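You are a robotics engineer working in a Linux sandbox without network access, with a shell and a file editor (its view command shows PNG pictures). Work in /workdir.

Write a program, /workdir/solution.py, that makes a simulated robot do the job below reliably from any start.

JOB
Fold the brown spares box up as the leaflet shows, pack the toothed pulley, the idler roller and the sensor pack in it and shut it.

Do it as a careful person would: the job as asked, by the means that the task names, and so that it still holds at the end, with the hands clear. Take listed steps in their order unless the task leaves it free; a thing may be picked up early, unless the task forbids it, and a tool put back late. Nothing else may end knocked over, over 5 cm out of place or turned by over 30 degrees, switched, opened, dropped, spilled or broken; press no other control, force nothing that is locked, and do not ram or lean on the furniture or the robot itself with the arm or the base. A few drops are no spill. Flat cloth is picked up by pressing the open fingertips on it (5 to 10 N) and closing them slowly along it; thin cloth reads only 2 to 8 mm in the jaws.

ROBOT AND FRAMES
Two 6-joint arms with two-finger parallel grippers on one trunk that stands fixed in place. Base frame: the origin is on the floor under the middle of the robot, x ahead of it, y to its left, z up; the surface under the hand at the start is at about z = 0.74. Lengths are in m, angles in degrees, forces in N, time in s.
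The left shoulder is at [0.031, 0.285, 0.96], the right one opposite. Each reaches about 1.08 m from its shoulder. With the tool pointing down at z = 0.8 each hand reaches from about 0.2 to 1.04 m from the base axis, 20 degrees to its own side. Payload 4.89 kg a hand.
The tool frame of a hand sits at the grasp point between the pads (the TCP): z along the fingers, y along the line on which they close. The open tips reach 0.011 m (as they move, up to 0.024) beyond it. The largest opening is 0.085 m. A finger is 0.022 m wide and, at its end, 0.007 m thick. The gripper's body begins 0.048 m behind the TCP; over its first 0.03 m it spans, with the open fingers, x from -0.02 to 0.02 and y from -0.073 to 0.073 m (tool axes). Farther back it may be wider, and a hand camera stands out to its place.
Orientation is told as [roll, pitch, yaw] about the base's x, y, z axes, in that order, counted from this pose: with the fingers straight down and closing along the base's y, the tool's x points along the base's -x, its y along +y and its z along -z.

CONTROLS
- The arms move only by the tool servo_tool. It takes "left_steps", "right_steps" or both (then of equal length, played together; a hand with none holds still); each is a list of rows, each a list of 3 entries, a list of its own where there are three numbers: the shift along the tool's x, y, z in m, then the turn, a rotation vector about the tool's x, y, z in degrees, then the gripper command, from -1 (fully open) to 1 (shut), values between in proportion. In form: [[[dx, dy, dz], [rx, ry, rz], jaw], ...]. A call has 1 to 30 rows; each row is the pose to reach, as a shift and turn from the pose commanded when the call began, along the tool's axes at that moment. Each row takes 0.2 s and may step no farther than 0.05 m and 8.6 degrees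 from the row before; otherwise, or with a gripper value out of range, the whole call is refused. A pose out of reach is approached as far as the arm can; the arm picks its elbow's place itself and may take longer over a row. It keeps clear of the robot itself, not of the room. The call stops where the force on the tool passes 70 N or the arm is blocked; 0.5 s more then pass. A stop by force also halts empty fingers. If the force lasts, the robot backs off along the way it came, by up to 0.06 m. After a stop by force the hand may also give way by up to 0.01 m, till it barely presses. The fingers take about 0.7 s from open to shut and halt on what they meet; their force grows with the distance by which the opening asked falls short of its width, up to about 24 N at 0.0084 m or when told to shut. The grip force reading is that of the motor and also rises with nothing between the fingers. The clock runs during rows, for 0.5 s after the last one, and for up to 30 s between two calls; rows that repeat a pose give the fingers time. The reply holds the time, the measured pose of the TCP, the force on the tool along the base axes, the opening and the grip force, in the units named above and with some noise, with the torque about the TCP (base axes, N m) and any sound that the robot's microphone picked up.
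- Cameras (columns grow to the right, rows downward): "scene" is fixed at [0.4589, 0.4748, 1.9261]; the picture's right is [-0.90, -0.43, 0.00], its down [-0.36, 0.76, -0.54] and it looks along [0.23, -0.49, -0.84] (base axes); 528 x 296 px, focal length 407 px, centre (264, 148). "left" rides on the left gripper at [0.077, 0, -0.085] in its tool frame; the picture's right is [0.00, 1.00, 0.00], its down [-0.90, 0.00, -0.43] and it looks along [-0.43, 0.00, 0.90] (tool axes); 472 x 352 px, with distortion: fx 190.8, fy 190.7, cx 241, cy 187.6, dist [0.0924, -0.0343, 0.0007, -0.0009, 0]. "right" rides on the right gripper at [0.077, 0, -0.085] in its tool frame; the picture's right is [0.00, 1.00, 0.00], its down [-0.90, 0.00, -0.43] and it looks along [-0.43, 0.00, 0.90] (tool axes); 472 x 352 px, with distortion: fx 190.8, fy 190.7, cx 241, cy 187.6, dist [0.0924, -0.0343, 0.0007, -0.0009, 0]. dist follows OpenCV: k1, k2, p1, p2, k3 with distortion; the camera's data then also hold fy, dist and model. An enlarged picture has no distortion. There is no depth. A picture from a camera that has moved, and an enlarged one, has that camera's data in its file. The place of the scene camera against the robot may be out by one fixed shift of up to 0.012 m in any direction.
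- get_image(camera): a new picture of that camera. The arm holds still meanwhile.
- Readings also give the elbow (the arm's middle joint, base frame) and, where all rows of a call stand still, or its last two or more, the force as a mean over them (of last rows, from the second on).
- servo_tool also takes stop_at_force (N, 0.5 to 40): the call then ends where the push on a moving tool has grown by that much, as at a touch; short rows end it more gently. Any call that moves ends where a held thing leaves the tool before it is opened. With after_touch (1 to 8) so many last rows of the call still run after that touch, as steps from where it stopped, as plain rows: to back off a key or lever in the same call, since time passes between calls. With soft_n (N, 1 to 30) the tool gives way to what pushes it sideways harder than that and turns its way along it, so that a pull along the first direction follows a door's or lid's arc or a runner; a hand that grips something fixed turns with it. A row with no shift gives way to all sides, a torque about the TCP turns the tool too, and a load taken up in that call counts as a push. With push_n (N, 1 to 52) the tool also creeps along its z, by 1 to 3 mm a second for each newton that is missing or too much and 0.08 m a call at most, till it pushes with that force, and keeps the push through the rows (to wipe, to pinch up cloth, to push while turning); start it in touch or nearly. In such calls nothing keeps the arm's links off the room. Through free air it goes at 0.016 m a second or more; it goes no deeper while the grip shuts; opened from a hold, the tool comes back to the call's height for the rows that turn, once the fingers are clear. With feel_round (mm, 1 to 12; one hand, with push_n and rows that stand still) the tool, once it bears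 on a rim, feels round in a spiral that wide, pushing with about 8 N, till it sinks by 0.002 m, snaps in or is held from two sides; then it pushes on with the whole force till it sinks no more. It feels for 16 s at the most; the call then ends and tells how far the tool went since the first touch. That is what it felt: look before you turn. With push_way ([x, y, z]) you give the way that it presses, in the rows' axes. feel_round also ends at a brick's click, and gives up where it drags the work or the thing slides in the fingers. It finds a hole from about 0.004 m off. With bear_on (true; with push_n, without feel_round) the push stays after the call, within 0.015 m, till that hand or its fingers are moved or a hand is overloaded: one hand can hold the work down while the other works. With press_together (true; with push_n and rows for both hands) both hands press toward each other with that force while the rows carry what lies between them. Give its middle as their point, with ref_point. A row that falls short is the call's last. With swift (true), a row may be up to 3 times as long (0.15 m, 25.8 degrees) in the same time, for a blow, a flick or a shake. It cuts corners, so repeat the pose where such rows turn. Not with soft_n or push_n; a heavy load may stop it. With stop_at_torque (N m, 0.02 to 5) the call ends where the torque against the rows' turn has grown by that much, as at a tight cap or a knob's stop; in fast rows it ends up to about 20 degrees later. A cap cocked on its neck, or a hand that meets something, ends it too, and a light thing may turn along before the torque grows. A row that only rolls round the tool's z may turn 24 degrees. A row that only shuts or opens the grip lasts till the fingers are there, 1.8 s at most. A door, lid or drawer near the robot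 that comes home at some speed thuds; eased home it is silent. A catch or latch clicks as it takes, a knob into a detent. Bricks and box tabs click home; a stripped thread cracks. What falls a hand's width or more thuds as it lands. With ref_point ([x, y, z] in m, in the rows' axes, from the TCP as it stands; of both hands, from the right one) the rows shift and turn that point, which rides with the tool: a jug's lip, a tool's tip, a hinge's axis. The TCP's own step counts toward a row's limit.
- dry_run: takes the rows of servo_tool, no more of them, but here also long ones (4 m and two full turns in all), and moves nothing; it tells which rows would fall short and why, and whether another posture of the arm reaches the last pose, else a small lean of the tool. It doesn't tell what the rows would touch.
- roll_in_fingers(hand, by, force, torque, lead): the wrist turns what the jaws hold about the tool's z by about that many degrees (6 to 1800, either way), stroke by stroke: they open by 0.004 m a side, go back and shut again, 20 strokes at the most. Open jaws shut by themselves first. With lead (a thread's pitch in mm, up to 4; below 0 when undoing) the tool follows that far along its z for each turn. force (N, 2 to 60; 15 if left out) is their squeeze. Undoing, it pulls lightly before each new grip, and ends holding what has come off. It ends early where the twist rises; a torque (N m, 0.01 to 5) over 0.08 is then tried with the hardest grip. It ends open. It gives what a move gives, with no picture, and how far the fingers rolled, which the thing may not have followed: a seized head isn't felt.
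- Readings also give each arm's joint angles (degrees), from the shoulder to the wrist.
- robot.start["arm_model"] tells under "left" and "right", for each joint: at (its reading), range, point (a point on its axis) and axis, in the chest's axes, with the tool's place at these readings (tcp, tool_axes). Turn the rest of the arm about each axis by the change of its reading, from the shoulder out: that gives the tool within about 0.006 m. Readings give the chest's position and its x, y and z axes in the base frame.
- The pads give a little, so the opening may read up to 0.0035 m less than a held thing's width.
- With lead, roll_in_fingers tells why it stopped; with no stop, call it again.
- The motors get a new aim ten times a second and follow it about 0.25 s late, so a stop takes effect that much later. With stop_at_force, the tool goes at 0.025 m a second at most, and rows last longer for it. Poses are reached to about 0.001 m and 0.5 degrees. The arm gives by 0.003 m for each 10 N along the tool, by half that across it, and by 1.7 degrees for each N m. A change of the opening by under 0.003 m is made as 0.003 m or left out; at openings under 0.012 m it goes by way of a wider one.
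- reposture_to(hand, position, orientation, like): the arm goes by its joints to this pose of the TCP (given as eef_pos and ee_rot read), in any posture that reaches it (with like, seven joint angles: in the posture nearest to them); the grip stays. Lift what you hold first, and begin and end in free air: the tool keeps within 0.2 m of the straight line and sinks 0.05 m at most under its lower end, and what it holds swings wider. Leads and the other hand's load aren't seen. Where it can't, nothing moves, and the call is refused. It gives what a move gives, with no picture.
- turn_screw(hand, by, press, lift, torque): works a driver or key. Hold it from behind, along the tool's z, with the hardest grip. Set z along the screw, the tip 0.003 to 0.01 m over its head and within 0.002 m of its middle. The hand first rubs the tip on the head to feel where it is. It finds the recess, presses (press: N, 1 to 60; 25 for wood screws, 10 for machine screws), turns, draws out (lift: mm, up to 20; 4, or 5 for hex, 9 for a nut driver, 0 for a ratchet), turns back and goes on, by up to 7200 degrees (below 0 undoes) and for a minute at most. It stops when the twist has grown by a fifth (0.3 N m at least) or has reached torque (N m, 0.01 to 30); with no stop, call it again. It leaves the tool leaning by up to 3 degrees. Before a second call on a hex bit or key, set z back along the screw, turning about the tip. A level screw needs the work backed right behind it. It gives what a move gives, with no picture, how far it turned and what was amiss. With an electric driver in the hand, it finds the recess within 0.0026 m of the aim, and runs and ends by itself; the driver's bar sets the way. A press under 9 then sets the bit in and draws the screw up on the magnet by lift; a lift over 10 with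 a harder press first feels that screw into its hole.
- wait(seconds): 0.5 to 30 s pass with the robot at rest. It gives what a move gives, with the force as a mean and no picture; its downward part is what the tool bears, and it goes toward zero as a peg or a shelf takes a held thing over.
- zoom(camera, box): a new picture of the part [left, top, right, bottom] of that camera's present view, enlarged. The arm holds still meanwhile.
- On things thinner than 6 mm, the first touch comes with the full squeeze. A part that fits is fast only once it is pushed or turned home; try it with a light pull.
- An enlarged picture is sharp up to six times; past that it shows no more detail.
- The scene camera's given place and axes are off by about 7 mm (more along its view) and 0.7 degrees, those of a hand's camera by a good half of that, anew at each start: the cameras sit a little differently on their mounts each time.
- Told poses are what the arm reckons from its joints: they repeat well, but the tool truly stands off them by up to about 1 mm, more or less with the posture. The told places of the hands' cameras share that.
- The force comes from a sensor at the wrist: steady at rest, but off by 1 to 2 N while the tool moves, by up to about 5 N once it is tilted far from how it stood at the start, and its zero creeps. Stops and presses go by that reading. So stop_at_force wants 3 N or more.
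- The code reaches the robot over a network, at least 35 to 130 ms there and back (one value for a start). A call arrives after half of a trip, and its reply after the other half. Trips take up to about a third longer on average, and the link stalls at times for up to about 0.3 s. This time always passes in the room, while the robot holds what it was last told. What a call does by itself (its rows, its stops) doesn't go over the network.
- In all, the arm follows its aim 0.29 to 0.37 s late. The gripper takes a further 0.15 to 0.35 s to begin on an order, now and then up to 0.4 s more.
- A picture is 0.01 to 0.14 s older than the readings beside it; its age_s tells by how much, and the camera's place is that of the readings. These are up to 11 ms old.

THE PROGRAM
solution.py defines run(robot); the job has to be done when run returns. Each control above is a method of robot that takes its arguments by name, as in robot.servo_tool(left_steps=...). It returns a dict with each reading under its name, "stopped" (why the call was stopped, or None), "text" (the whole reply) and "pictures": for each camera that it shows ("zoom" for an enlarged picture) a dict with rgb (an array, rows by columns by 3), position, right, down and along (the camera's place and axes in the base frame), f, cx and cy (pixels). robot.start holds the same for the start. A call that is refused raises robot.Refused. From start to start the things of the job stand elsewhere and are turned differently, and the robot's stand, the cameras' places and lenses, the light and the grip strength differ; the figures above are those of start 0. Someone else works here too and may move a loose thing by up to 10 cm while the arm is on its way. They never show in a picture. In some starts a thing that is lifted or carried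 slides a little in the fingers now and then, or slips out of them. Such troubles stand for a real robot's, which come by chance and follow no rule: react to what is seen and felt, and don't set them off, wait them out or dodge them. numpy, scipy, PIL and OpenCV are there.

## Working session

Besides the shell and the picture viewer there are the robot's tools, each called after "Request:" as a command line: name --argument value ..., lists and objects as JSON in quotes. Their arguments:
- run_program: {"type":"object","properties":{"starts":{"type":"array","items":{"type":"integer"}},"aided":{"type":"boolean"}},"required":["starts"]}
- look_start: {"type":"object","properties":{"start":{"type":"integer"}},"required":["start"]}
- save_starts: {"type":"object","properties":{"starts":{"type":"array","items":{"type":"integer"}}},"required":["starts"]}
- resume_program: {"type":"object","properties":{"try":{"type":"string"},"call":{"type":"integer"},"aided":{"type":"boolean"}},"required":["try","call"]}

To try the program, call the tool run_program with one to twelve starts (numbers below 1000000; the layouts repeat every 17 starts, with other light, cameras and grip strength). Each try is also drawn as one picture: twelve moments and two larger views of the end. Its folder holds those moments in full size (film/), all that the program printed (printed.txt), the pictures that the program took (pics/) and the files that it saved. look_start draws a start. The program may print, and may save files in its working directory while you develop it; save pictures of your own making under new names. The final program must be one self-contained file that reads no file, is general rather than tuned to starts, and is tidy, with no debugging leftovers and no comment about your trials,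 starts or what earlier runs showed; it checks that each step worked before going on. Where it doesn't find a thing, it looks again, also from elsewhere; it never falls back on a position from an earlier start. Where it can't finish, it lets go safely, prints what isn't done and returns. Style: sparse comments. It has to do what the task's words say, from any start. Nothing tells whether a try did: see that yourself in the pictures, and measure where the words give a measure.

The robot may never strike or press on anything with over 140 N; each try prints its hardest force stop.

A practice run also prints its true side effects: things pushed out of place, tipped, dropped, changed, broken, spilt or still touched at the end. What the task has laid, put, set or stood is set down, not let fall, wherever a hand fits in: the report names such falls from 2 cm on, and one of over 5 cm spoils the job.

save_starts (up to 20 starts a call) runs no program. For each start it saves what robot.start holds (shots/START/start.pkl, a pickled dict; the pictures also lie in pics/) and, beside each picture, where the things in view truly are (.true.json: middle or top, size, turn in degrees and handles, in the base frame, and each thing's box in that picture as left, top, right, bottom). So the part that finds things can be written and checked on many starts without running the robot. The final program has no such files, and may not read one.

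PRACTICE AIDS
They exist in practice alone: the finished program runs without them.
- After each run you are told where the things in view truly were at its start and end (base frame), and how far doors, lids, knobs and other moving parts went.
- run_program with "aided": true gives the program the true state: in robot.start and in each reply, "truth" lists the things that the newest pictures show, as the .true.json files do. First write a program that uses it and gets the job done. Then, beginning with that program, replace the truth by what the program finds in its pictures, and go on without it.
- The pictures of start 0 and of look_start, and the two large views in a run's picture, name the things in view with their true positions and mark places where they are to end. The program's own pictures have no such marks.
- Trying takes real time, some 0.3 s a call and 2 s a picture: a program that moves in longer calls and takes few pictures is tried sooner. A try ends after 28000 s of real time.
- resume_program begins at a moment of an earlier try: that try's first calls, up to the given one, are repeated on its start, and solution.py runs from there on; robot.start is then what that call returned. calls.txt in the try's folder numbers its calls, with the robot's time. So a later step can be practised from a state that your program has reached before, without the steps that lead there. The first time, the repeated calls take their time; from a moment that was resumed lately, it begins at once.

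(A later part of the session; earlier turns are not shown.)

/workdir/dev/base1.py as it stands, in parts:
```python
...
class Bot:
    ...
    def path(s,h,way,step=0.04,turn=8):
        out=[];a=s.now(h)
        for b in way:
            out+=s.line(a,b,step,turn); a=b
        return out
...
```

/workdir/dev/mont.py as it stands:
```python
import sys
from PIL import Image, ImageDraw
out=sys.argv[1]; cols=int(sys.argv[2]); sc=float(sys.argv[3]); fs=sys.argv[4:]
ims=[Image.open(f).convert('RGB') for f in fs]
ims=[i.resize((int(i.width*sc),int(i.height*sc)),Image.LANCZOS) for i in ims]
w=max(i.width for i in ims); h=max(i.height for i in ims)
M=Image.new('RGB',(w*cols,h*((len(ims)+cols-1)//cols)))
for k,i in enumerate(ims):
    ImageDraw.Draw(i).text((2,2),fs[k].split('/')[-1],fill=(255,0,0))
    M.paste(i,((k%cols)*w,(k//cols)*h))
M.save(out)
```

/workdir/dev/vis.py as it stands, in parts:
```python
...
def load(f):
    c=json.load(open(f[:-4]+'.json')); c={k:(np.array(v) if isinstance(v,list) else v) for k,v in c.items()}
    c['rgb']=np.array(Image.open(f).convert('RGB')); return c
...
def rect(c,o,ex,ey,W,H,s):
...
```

```bash
cd /workdir
ls runs/040_start3/pics | tail; python3 dev/mont.py /tmp/m.png 2 1.3 $(ls runs/040_start3/pics/*.png | tail -4)
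```

```text
364_left.json
364_left.png
367_scene.json
367_scene.png
375_right.json
375_right.png
377_right.json
377_right.png
378_left.json
378_left.png
```

View /tmp/m.png

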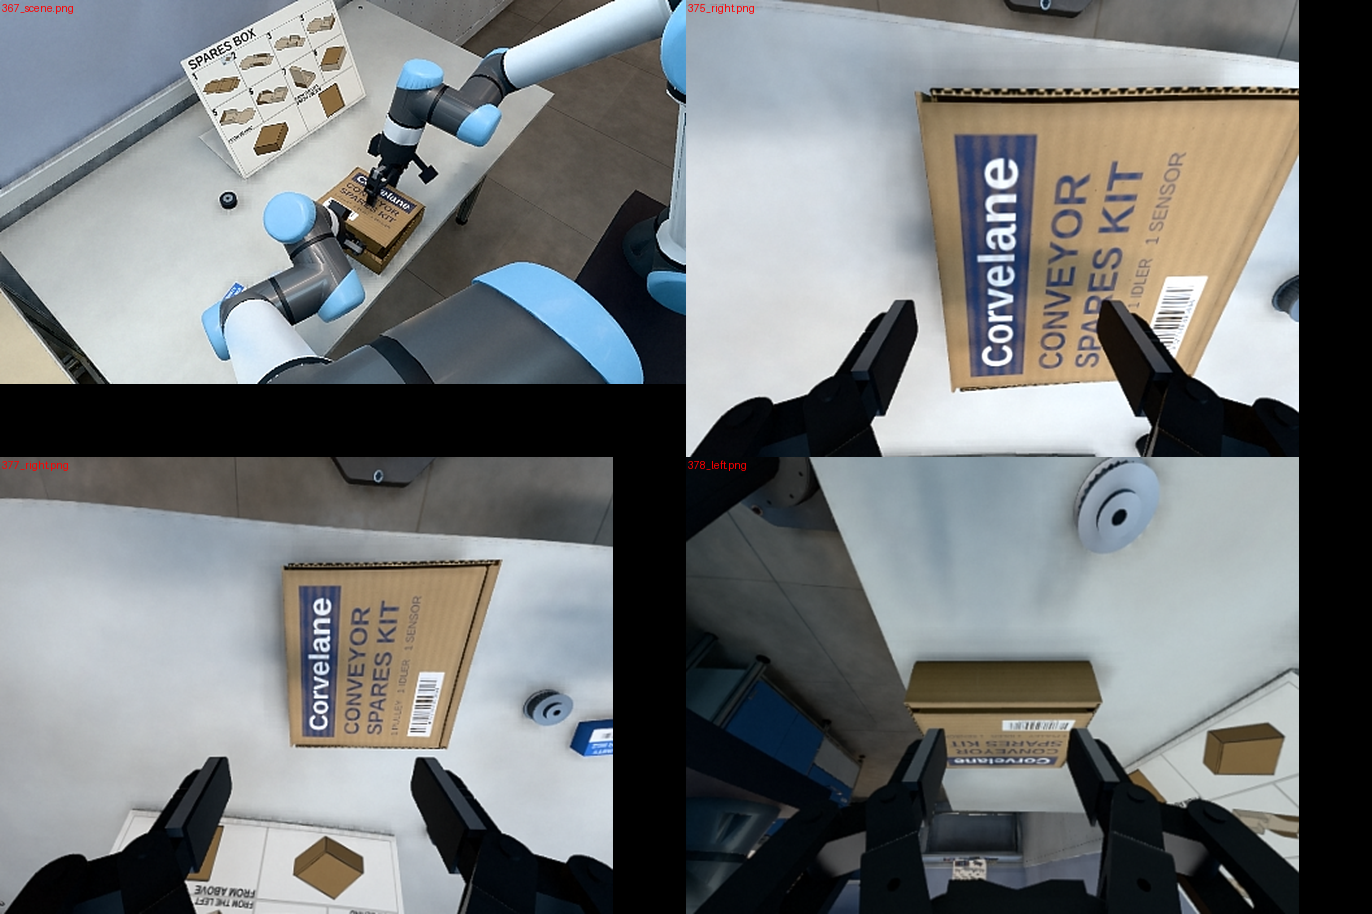

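```bash
cd /workdir
python3 - <<'E'
import json,glob,numpy as np,cv2,sys
sys.path.insert(0,'dev'); from vis import *
rows=[]
sz=set()
for s in range(17):
    T={}
    for f in glob.glob(f'shots/{s}/pics/*.true.json'):
        for t in json.load(open(f))['things']: T[t['name']]=t
    sz.add(tuple((n,tuple(T[n]['size']),tuple(T[n]['foot_top_z'])) for n in ('brown spares box','toothed pulley','idler roller','sensor pack') if n in T))
    others=[n for n in T if not n.startswith('brown') and n not in ('toothed pulley','idler roller','sensor pack','leaflet')]
    if others: print(s,others)
    c=load(f'shots/{s}/pics/000_left.png'); r=[]
    for n in ('toothed pulley','idler roller','sensor pack'):
        p=np.array(T[n]['centre']); im,m=rect(c,p+[0.05,0.05,0.008],np.array([0,-1.,0]),np.array([-1.,0,0]),100,100,0.001); r.append(im)
    rows.append(np.vstack(r))
print(sz)
cv2.imwrite('/tmp/a.png',np.hstack(rows)[...,::-1])
E
python3 dev/mont.py /tmp/m.png 4 0.8 shots/{0,1,7,13}/pics/000_left.png shots/{0,1,7,13}/pics/000_right.png
```

```text
{(('brown spares box', (0.183, 0.173, 0.003), (0.74, 0.743)), ('toothed pulley', (0.042, 0.042, 0.021), (0.74, 0.761)), ('idler roller', (0.038, 0.038, 0.02), (0.74, 0.76)), ('sensor pack', (0.066, 0.04, 0.02), (0.74, 0.76)))}
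```

View /tmp/a.png

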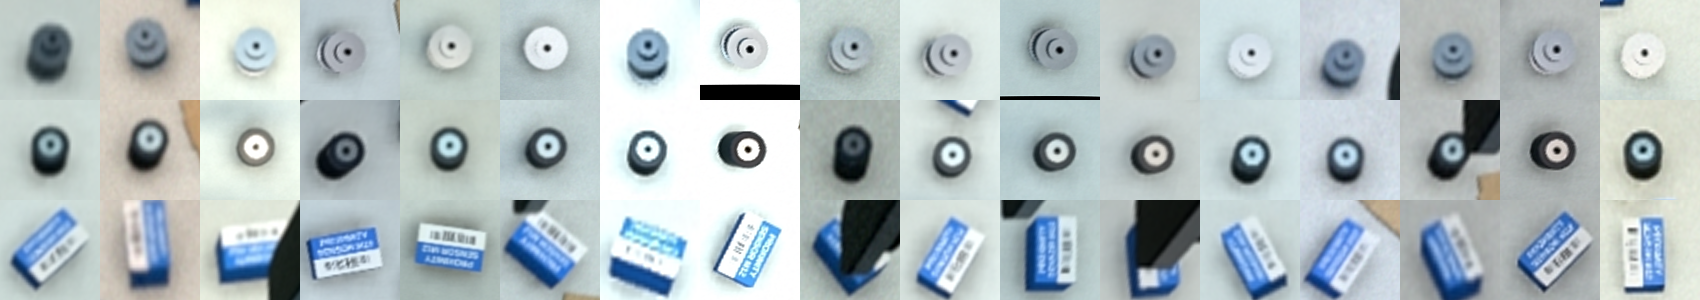

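View /tmp/m.png

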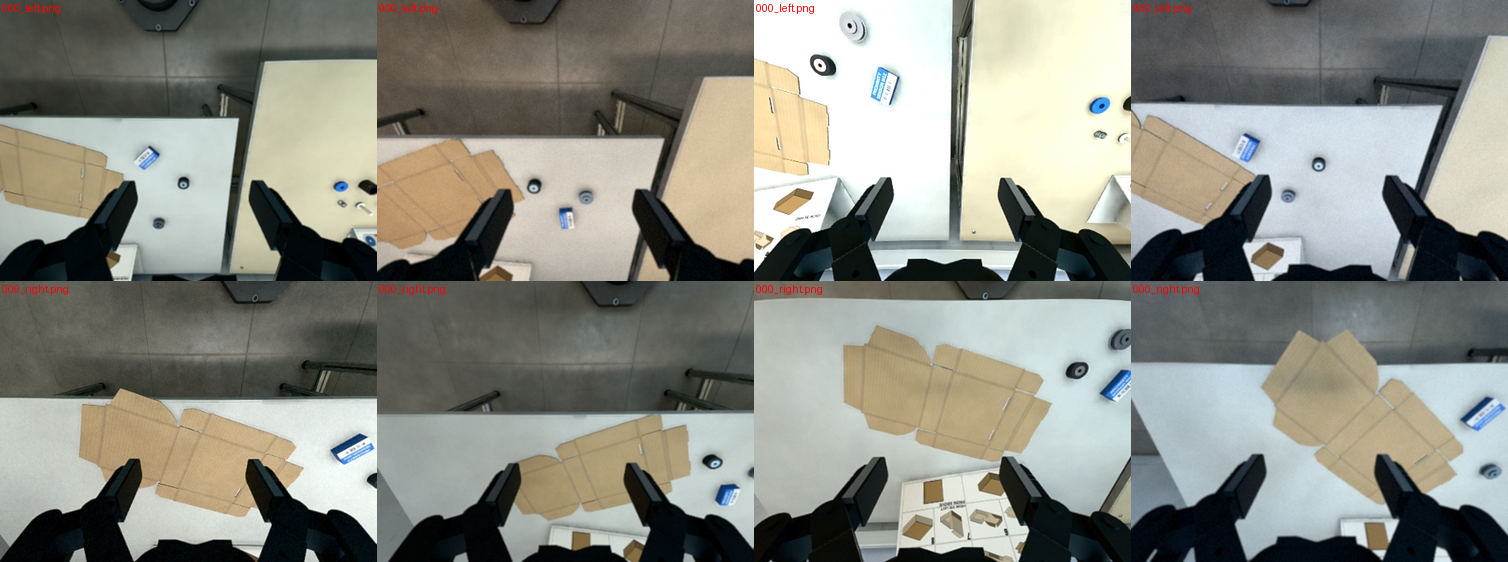

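```bash
cd /workdir; ls; wc dev/*.py; cat dev/base1.py
```

```text
dev
pics
runs
shots
solution.py
start0
   19    55   893 dev/base0.py
  209   672 12151 dev/base1.py
   36   120  2142 dev/mock.py
   11    39   511 dev/mont.py
   20    58   933 dev/vis.py
  295   944 16630 total
import numpy as np, cv2, json, pickle
from scipy.spatial.transform import Rotation as Rot
HANDS=('left','right')
DOWN=np.diag([-1.,1,-1])
def rot_of(rpy): return Rot.from_euler('xyz',rpy,degrees=True).as_matrix()@DOWN
def rotv(v): return Rot.from_rotvec(np.asarray(v,float),degrees=True).as_matrix()
def vec(R): return Rot.from_matrix(R).as_rotvec(degrees=True)
def rz(a): return rotv([0,0,a])
np.set_printoptions(precision=1,suppress=True,linewidth=200)
SHORT={'left side':'LS','right side':'RS','left front ear':'LF','right front ear':'RF','left back ear':'LB','right back ear':'RB','front wall':'FW','wall top':'WT','inner wall':'IW','back wall':'BW','lid':'LID','left lid wing':'LW','right lid wing':'RW','lid flap':'FL'}
LOG=open('log.txt','w')
def log(*a): print(*a,file=LOG,flush=True)
def reach(jaw):
    return float(np.interp(jaw,[-1,-0.5,0,0.5,1],[0.011,0.0175,0.0215,0.0237,0.024]))
class Bot:
    def __init__(s,robot):
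        s.r=robot; s.last=robot.start; s.T={}; s.n=0
        s.p={};s.R={};s.jaw={}
        for h in HANDS:
            s.sync(h); s.jaw[h]=float(np.clip(1-2*s.last[h+'_opening']/0.085,-1,1))
        s.take(robot.start)
    def take(s,r):
        s.last={**s.last,**r}; s.fresh=set()
        for t in r.get('truth',[]):
            n=t['name'].replace('brown spares box','').strip() or 'box'
            n=SHORT.get(n,n); s.T[n]=t; s.fresh.add(n)
        return r
    def call(s,name,**kw):
        s.n+=1
        r=s.take(getattr(s.r,name)(**kw))
        for k in r:
            if 'sound' in k or 'hear' in k or 'mic' in k: s.snd=getattr(s,'snd','')+f' [{k}:{r[k]}]'
        if r['stopped'] and 'as was asked' not in r['stopped']: log('STOP',r['stopped'])
        return r
    def sound(s):
        t=getattr(s,'snd',''); s.snd=''; return t
    def shift(s,h,d,**kw):
        return s.go(h,(s.p[h]+s.B@np.array(d,float)/1000,s.R[h],s.jaw[h]),**kw)
    def sync(s,h):
        s.p[h]=np.array(s.last[h+'_eef_pos']); s.R[h]=rot_of(s.last[h+'_ee_rot'])
    def force(s,h): return np.array(s.last[h+'_contact_force'])
    def line(s,a,b,step=0.04,turn=8):
        (p,R,j),(q,Q,k)=a,b
        rv=vec(R.T@Q); n=int(np.ceil(max(np.linalg.norm(q-p)/step,np.linalg.norm(rv)/turn,1e-6)))
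        return [(p+(q-p)*i/n,R@rotv(rv*i/n),j+(k-j)*i/n) for i in range(1,n+1)]
    def now(s,h): return (s.p[h],s.R[h],s.jaw[h])
    def path(s,h,way,step=0.04,turn=8):
        out=[];a=s.now(h)
        for b in way:
            out+=s.line(a,b,step,turn); a=b
        return out
    def play(s,paths,**kw):
        n=max(map(len,paths.values()))
        paths={h:P+[P[-1]]*(n-len(P)) for h,P in paths.items()}
        for i in range(0,n,30):
            rows={h+'_steps':[[(s.R[h].T@(p-s.p[h])).tolist(),vec(s.R[h].T@R).tolist(),float(j)] for p,R,j in P[i:i+30]] for h,P in paths.items()}
            r=s.call('servo_tool',**rows,**kw)
            for h,P in paths.items():
                s.p[h],s.R[h],s.jaw[h]=P[i:i+30][-1]
                if r['stopped'] or 'push_n' in kw: s.sync(h)
                elif np.linalg.norm(s.p[h]-r[h+'_eef_pos'])>0.008:
                    log('SHORT',h,(s.p[h]-r[h+'_eef_pos'])*1000,r['text'][:200].split('time_s')[0]); s.sync(h)
            if r['stopped']: break
        return r
    def go(s,h,*way,step=0.04,turn=8,**kw):
        return s.play({h:s.path(h,way,step,turn)},**kw)
    def frame(s):
        t=s.T['box']; s.o=np.array([t['centre'][0],t['centre'][1],0.74]); s.B=rz(t['yaw']+180)
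    def pose(s,tip,yaw=0,lean=(0,0),jaw=1,off=(0,0)):
        """tip: box mm; yaw: tool turn; lean: the hand's top leans toward (X,Y) by degrees"""
        R=s.B@rotv([-lean[1],lean[0],0])@rz(yaw)@DOWN
        return (s.o+s.B@(np.array(tip,float)/1000)-R@np.array([off[0]/1000,off[1]/1000,reach(jaw)]),R,jaw)
    def tip(s,h):
        R=rot_of(s.last[h+'_ee_rot'])
        return s.B.T@(np.array(s.last[h+'_eef_pos'])+R[:,2]*reach(s.jaw[h])-s.o)*1000
    def show(s,tag,*names):
        a=' '.join(f"{n}={s.T[n]['now']:.0f}{'' if n in s.fresh else '?'}" for n in (names or s.T) if n in s.T and 'now' in s.T[n])
        t=s.T['box']; d=s.B.T@(np.array(t['centre'])-s.o)*1000
        log(f"#{s.n} {s.last['time_s']:.0f}s {tag}: L{s.tip('left')} F{s.B.T@s.force('left')} R{s.tip('right')} F{s.B.T@s.force('right')} | {a} | box{d} {t['yaw']} t{t['tilt']}", (s.last.get('stopped') or '')[:22],s.sound())
    def hold(s,h,n=15):
        R=s.R[h]
        return s.play({h:[s.now(h)]*8},push_n=n,bear_on=True,push_way=(R.T@np.array([0,0,-1.])).tolist())
    def press(s,h,way,n,d=(0,0,0),rows=3,**kw):
        w=s.B@np.array(way,float); w/=np.linalg.norm(w)
        p,R,j=s.now(h); d=s.B@np.array(d,float)/1000
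        return s.play({h:[(p+d*(i+1)/rows,R,j) for i in range(rows)]},push_n=float(n),push_way=(R.T@w).tolist(),**kw)
    def F(s,h): return s.B.T@s.force(h)
    def ang(s,n): return s.T[n]['now'] if n in s.T else 0.
Z=np.array([0,0,1.])
def V(*a): return np.array(a,float)
def box_d(b): return b.B.T@(np.array(b.T['box']['centre'])-b.o)*1000
def sh(b,tag,h,*names):
    log(f'#{b.n}',tag,b.tip(h),b.F(h),' '.join(f"{n}={b.ang(n):.0f}{'' if n in b.fresh else '?'}" for n in names),box_d(b)[:2],b.T['box']['yaw'],b.sound())
def hold_at(b,h,xy,lean,n=45,bias=(0,0),yaw=0,z=6):
    b.go(h,b.pose((*xy,90),yaw,lean),b.pose((*xy,z+10),yaw,lean))
    b.go(h,b.pose((*xy,z),yaw,lean),step=0.004)
    b.hold(h,n)
    for k in range(2):
        d=(b.F(h)-[*bias,0])*0.22; d[2]=0
        if np.linalg.norm(d)<0.6: break
        b.press(h,(0,0,-1),n,d,bear_on=True)
def unhold(b,h,up=90):
    b.shift(h,(0,0,20),step=0.01); b.sync(h); b.shift(h,(0,0,up-20))
def lift(b,h,H,u,L,yaw,name,n=18,top=50):
    H=V(*H,0);u=V(*u,0); v=np.cross(Z,u)
    side=np.sign((rz(yaw)@DOWN)[:,1]@u)
    Q=lambda r,z:b.pose(H+u*r+Z*z,yaw,u[:2]*2.5,-1,(0,42.5*side))
    b.go(h,Q(L+6,90),Q(L+6,8)); b.call('wait',seconds=0.5); b.sync(h)
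    b.go(h,Q(L+5,-1),step=0.002); sh(b,'table',h)
    b.go(h,Q(L-2,-1),step=0.002); sh(b,'edge',h)
    b.press(h,-u,n,rows=4); sh(b,'push',h)
    a0=0
    for a in (6,18,34,top):
        t0,t1=np.radians([a0,a]); t=(t0+t1)/2
        d=L*(u*(np.cos(t1)-np.cos(t0))+Z*(np.sin(t1)-np.sin(t0)))+v*(b.F(h)@v)*0.15
        b.press(h,-u*np.cos(t)-Z*np.sin(t),n if a<40 else n*0.7,d,rows=4); sh(b,f'a{a}',h,name); a0=a
    b.shift(h,u*12-Z*3,step=0.003); b.shift(h,u*12,step=0.006); b.sync(h); sh(b,'rel',h,name)
    b.shift(h,Z*50)
def sweep_pose(b,H,u,L,a,yaw,half,lean=(0,0),grip=11):
    H=V(*H,0);u=V(*u,0);t=np.radians(a)
    r=L if a<90 else L-grip
    x,z=r*np.cos(t)+1.4*np.sin(t),1.4+r*np.sin(t)-(grip if a<90 else 1.4*np.cos(t))
    return b.pose(H+u*(x+half)+Z*z,yaw,lean)
def sweep(b,h,H,u,L,a0,a1,yaw,half,**k):
    b.go(h,*[sweep_pose(b,H,u,L,a,yaw,half,**k) for a in np.linspace(a0,a1,int(abs(a1-a0)/7)+2)],step=0.008)
def ear_pose(b,sx,sy,side,e,h=26,r=33,yaw=0):
    t=np.radians(side); e=np.radians(e)
    up=V(sx*np.cos(t),0,np.sin(t)); inn=V(-sx*np.sin(t),0,np.cos(t)); fw=V(0,sy,0)
    d=fw*np.cos(e)+inn*np.sin(e); n=fw*np.sin(e)-inn*np.cos(e)
    sup=1.4+9*abs(n@inn)+7*abs(n@fw)+3
    return b.pose(V(sx*91.5,sy*84,1.4)+up*h+d*r+n*sup,yaw,(sx*(90-side),0))
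def ear(b,h,sx,sy,side,top,name,sname):
    b.go(h,ear_pose(b,sx,sy,side,-15,100),ear_pose(b,sx,sy,side,-15))
    b.go(h,*[ear_pose(b,sx,sy,side,e) for e in np.linspace(-15,90,9)],step=0.008); sh(b,'ear90',h,name,sname)
    b.go(h,*[ear_pose(b,sx,sy,side,e) for e in np.linspace(90,top,6)],step=0.008); sh(b,'eartop',h,name,sname)
    b.go(h,*[ear_pose(b,sx,sy,side,e) for e in np.linspace(top,50,8)],step=0.008); sh(b,'earrel',h,name,sname)
    b.go(h,ear_pose(b,sx,sy,side,50,100))
def J(o): return 1-2*o/85
def front_lift(b,h,N):
    P=b.pose
    H=V(0,86.5,0);u=V(0,1,0);L=112.5
    Q=lambda r,z:b.pose(H+u*r+Z*z,0,u[:2]*2.5,-1,(0,42.5))
    b.go(h,Q(L+6,110),Q(L+6,8)); b.call('get_image',camera='left'); b.call('wait',seconds=0.5); b.sync(h)
    b.go(h,Q(L+5,-1),step=0.002); sh(b,'table',h,*N)
    b.go(h,Q(L-2,-1),step=0.002); sh(b,'edge',h,*N)
    n=10
    b.press(h,-u,n,rows=4); sh(b,'push',h,*N)
    a0=0
    for a in (3,15):
        t0,t1=np.radians([a0,a]); t=(t0+t1)/2
        d=L*(u*(np.cos(t1)-np.cos(t0))+Z*(np.sin(t1)-np.sin(t0)))
        b.press(h,-u*np.cos(t)-Z*np.sin(t),n,d,rows=4 if a<5 else 8); sh(b,f'a{a}',h,*N); a0=a
    b.go(h,*[Q(57+51*np.cos(t),51*np.sin(t)) for t in np.radians([42,52,62,72])],step=0.004); sh(b,'curl',h,*N)
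    b.shift(h,u*35,step=0.008); sh(b,'rel',h,*N)
    b.shift(h,Z*40); b.frame()
    K=lambda y,z,ln,o=0:P((0,y,z),0,(0,ln),J(o),(0,-o/2-7))
    b.go(h,K(200,70,25),K(200,8,25)); b.call('get_image',camera='left')
    b.go(h,K(152,8,25),step=0.006); sh(b,'under',h,*N)
    for lo,hi in ((7,20),(20,45),(45,70),(70,92)):
        b.go(h,*[K(86.5+63*np.cos(np.radians(a)),1.4+63*np.sin(np.radians(a)),np.interp(a,[30,90],[25,10])) for a in np.linspace(lo,hi,5)],step=0.005); sh(b,f'up{hi}',h,*N)
    b.call('wait',seconds=3)
    b.go(h,K(110,70,10),K(150,70,10),K(160,80,0,40),step=0.01); sh(b,'rel',h,*N)
def ear(b,h,sx,sy,side,top,name,sname,e0=-30):
    b.go(h,ear_pose(b,sx,sy,side,e0,100),ear_pose(b,sx,sy,side,e0))
    b.go(h,*[ear_pose(b,sx,sy,side,e) for e in np.linspace(e0,top,16)],step=0.01); b.call('wait',seconds=5); sh(b,'eartop',h,name,sname)
    b.go(h,*[ear_pose(b,sx,sy,side,e) for e in np.linspace(top,70,8)],ear_pose(b,sx,sy,side,70,100),step=0.02); sh(b,'earrel',h,name,sname)
def roll(b,h,N,fw=87):
    P=b.pose
    K=lambda y,z,ln,o=0:P((0,y,z),0,(0,ln),J(o),(0,-o/2-7))
    def pt(fw,th,d=36):
        fw,th=np.radians([fw,fw+th]); return V(86.5,1.4)+53*V(np.cos(fw),np.sin(fw))+8*V(np.cos(fw+.4),np.sin(fw+.4))+d*V(np.cos(th),np.sin(th))+1.4*V(np.sin(th),-np.cos(th))
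    for seg in (((50,40),(70,48),(fw-1,56)),((fw,65),(fw,78),(fw,90))):
        b.go(h,*[K(*pt(*k),0,40) for k in seg],step=0.005); sh(b,f'roll{seg[-1]}',h,*N)
    b.call('get_image',camera='left')
    for th in (110,130,145,160,170,180):
        y,z=pt(fw,th,30); o=max(92-y,11)
        b.go(h,P((0,y+o/2,z),0,(0,0),J(o)),step=0.003); sh(b,f"pinch{th} {b.last['left_opening']}",h,*N)
        if b.F(h)[2]>25: break
    else:
        b.go(h,P((0,83,32),0,(0,0),1)); b.call('wait',seconds=2); sh(b,f"shut {b.last['left_opening']}",h,*N)
def iron(b,h,N):
    P=b.pose
    b.go(h,P((0,84,33),0,(0,0),J(14)),P((0,90,36),0,(0,0),J(40)),P((0,105,45),0,(0,0),J(75)),step=0.004)
    b.go(h,P((0,105,85),0,(0,0),J(75)),P((0,135,90),0,(0,20),1),step=0.02); b.call('get_image',camera='left'); b.call('wait',seconds=0.5); sh(b,'free',h,*N)
    def ridge(fw,wt):
        fw,wt=np.radians([fw,fw+wt]); return V(86.5,1.4)+53*V(np.cos(fw),np.sin(fw))+8*V(np.cos(wt),np.sin(wt))
    fw0,wt0=52,32
    T=lambda fw,dz,ln:P((0,*(ridge(fw,wt0)+(-1,1.4+dz))),0,(0,ln))
    b.go(h,T(fw0,20,15)); b.go(h,T(fw0,0,15),*[T(f,-1,np.interp(f,[fw0,90],[15,0])) for f in np.linspace(fw0,90,6)],step=0.004); sh(b,'arc',h,*N)
    b.press(h,(0,0,-1),28,(0,-3,0),rows=8); sh(b,'iron',h,*N)
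    r=b.call('wait',seconds=6); sh(b,'dwell',h,*N)
    b.shift(h,(0,0,35),step=0.005); b.sync(h)
def seat(b,h,N):
    P=b.pose
    K=lambda y,z,ln,o:P((0,y,z),0,(0,ln),J(o),(0,o/2))
    b.go(h,K(140,85,25,60),K(135,36,25,60),step=0.02)
    b.go(h,*[K(86.5+1.4+46*np.cos(t),1.4+46*np.sin(t),25-10*(t-0.9)/0.65,60) for t in np.radians(np.linspace(52,88,5))],step=0.006); sh(b,'up',h,*N)
    b.go(h,K(89.5,47,15,38),step=0.002);b.go(h,K(89.5,47,15,38)); sh(b,'narrow',h,*N)
    for z,ln,o in ((42,5,34),(36,0,27),(31,0,20),(29,0,14)):
        b.go(h,K(89,z,ln,o),step=0.002); sh(b,f"pinch {b.last['left_opening']}",h,*N)
    r=b.go(h,P((0,83,29),0,(0,0),1)); log(r['text'][:200].split('time_s')[0],[k for k in r if 'left' not in k and 'right' not in k]); b.call('wait',seconds=2); sh(b,f"shut {b.last['left_opening']}",h,*N)
    b.go(h,P((0,83,29),0,(0,0),J(30)));b.go(h,P((0,83,120),0,(0,0),J(30))); b.call('get_image',camera='left'); b.call('get_image',camera='right'); b.call('wait',seconds=0.5); sh(b,'free',h,*N)
def gox(b,h,*w,**k):
    for i in range(5):
        r=b.go(h,*w,**k)
        if 'held thing' not in (r['stopped'] or ''): break
    t=r['text'].split('time_s')[0].strip()
    if t: log('TEXT',t)
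    return r
```

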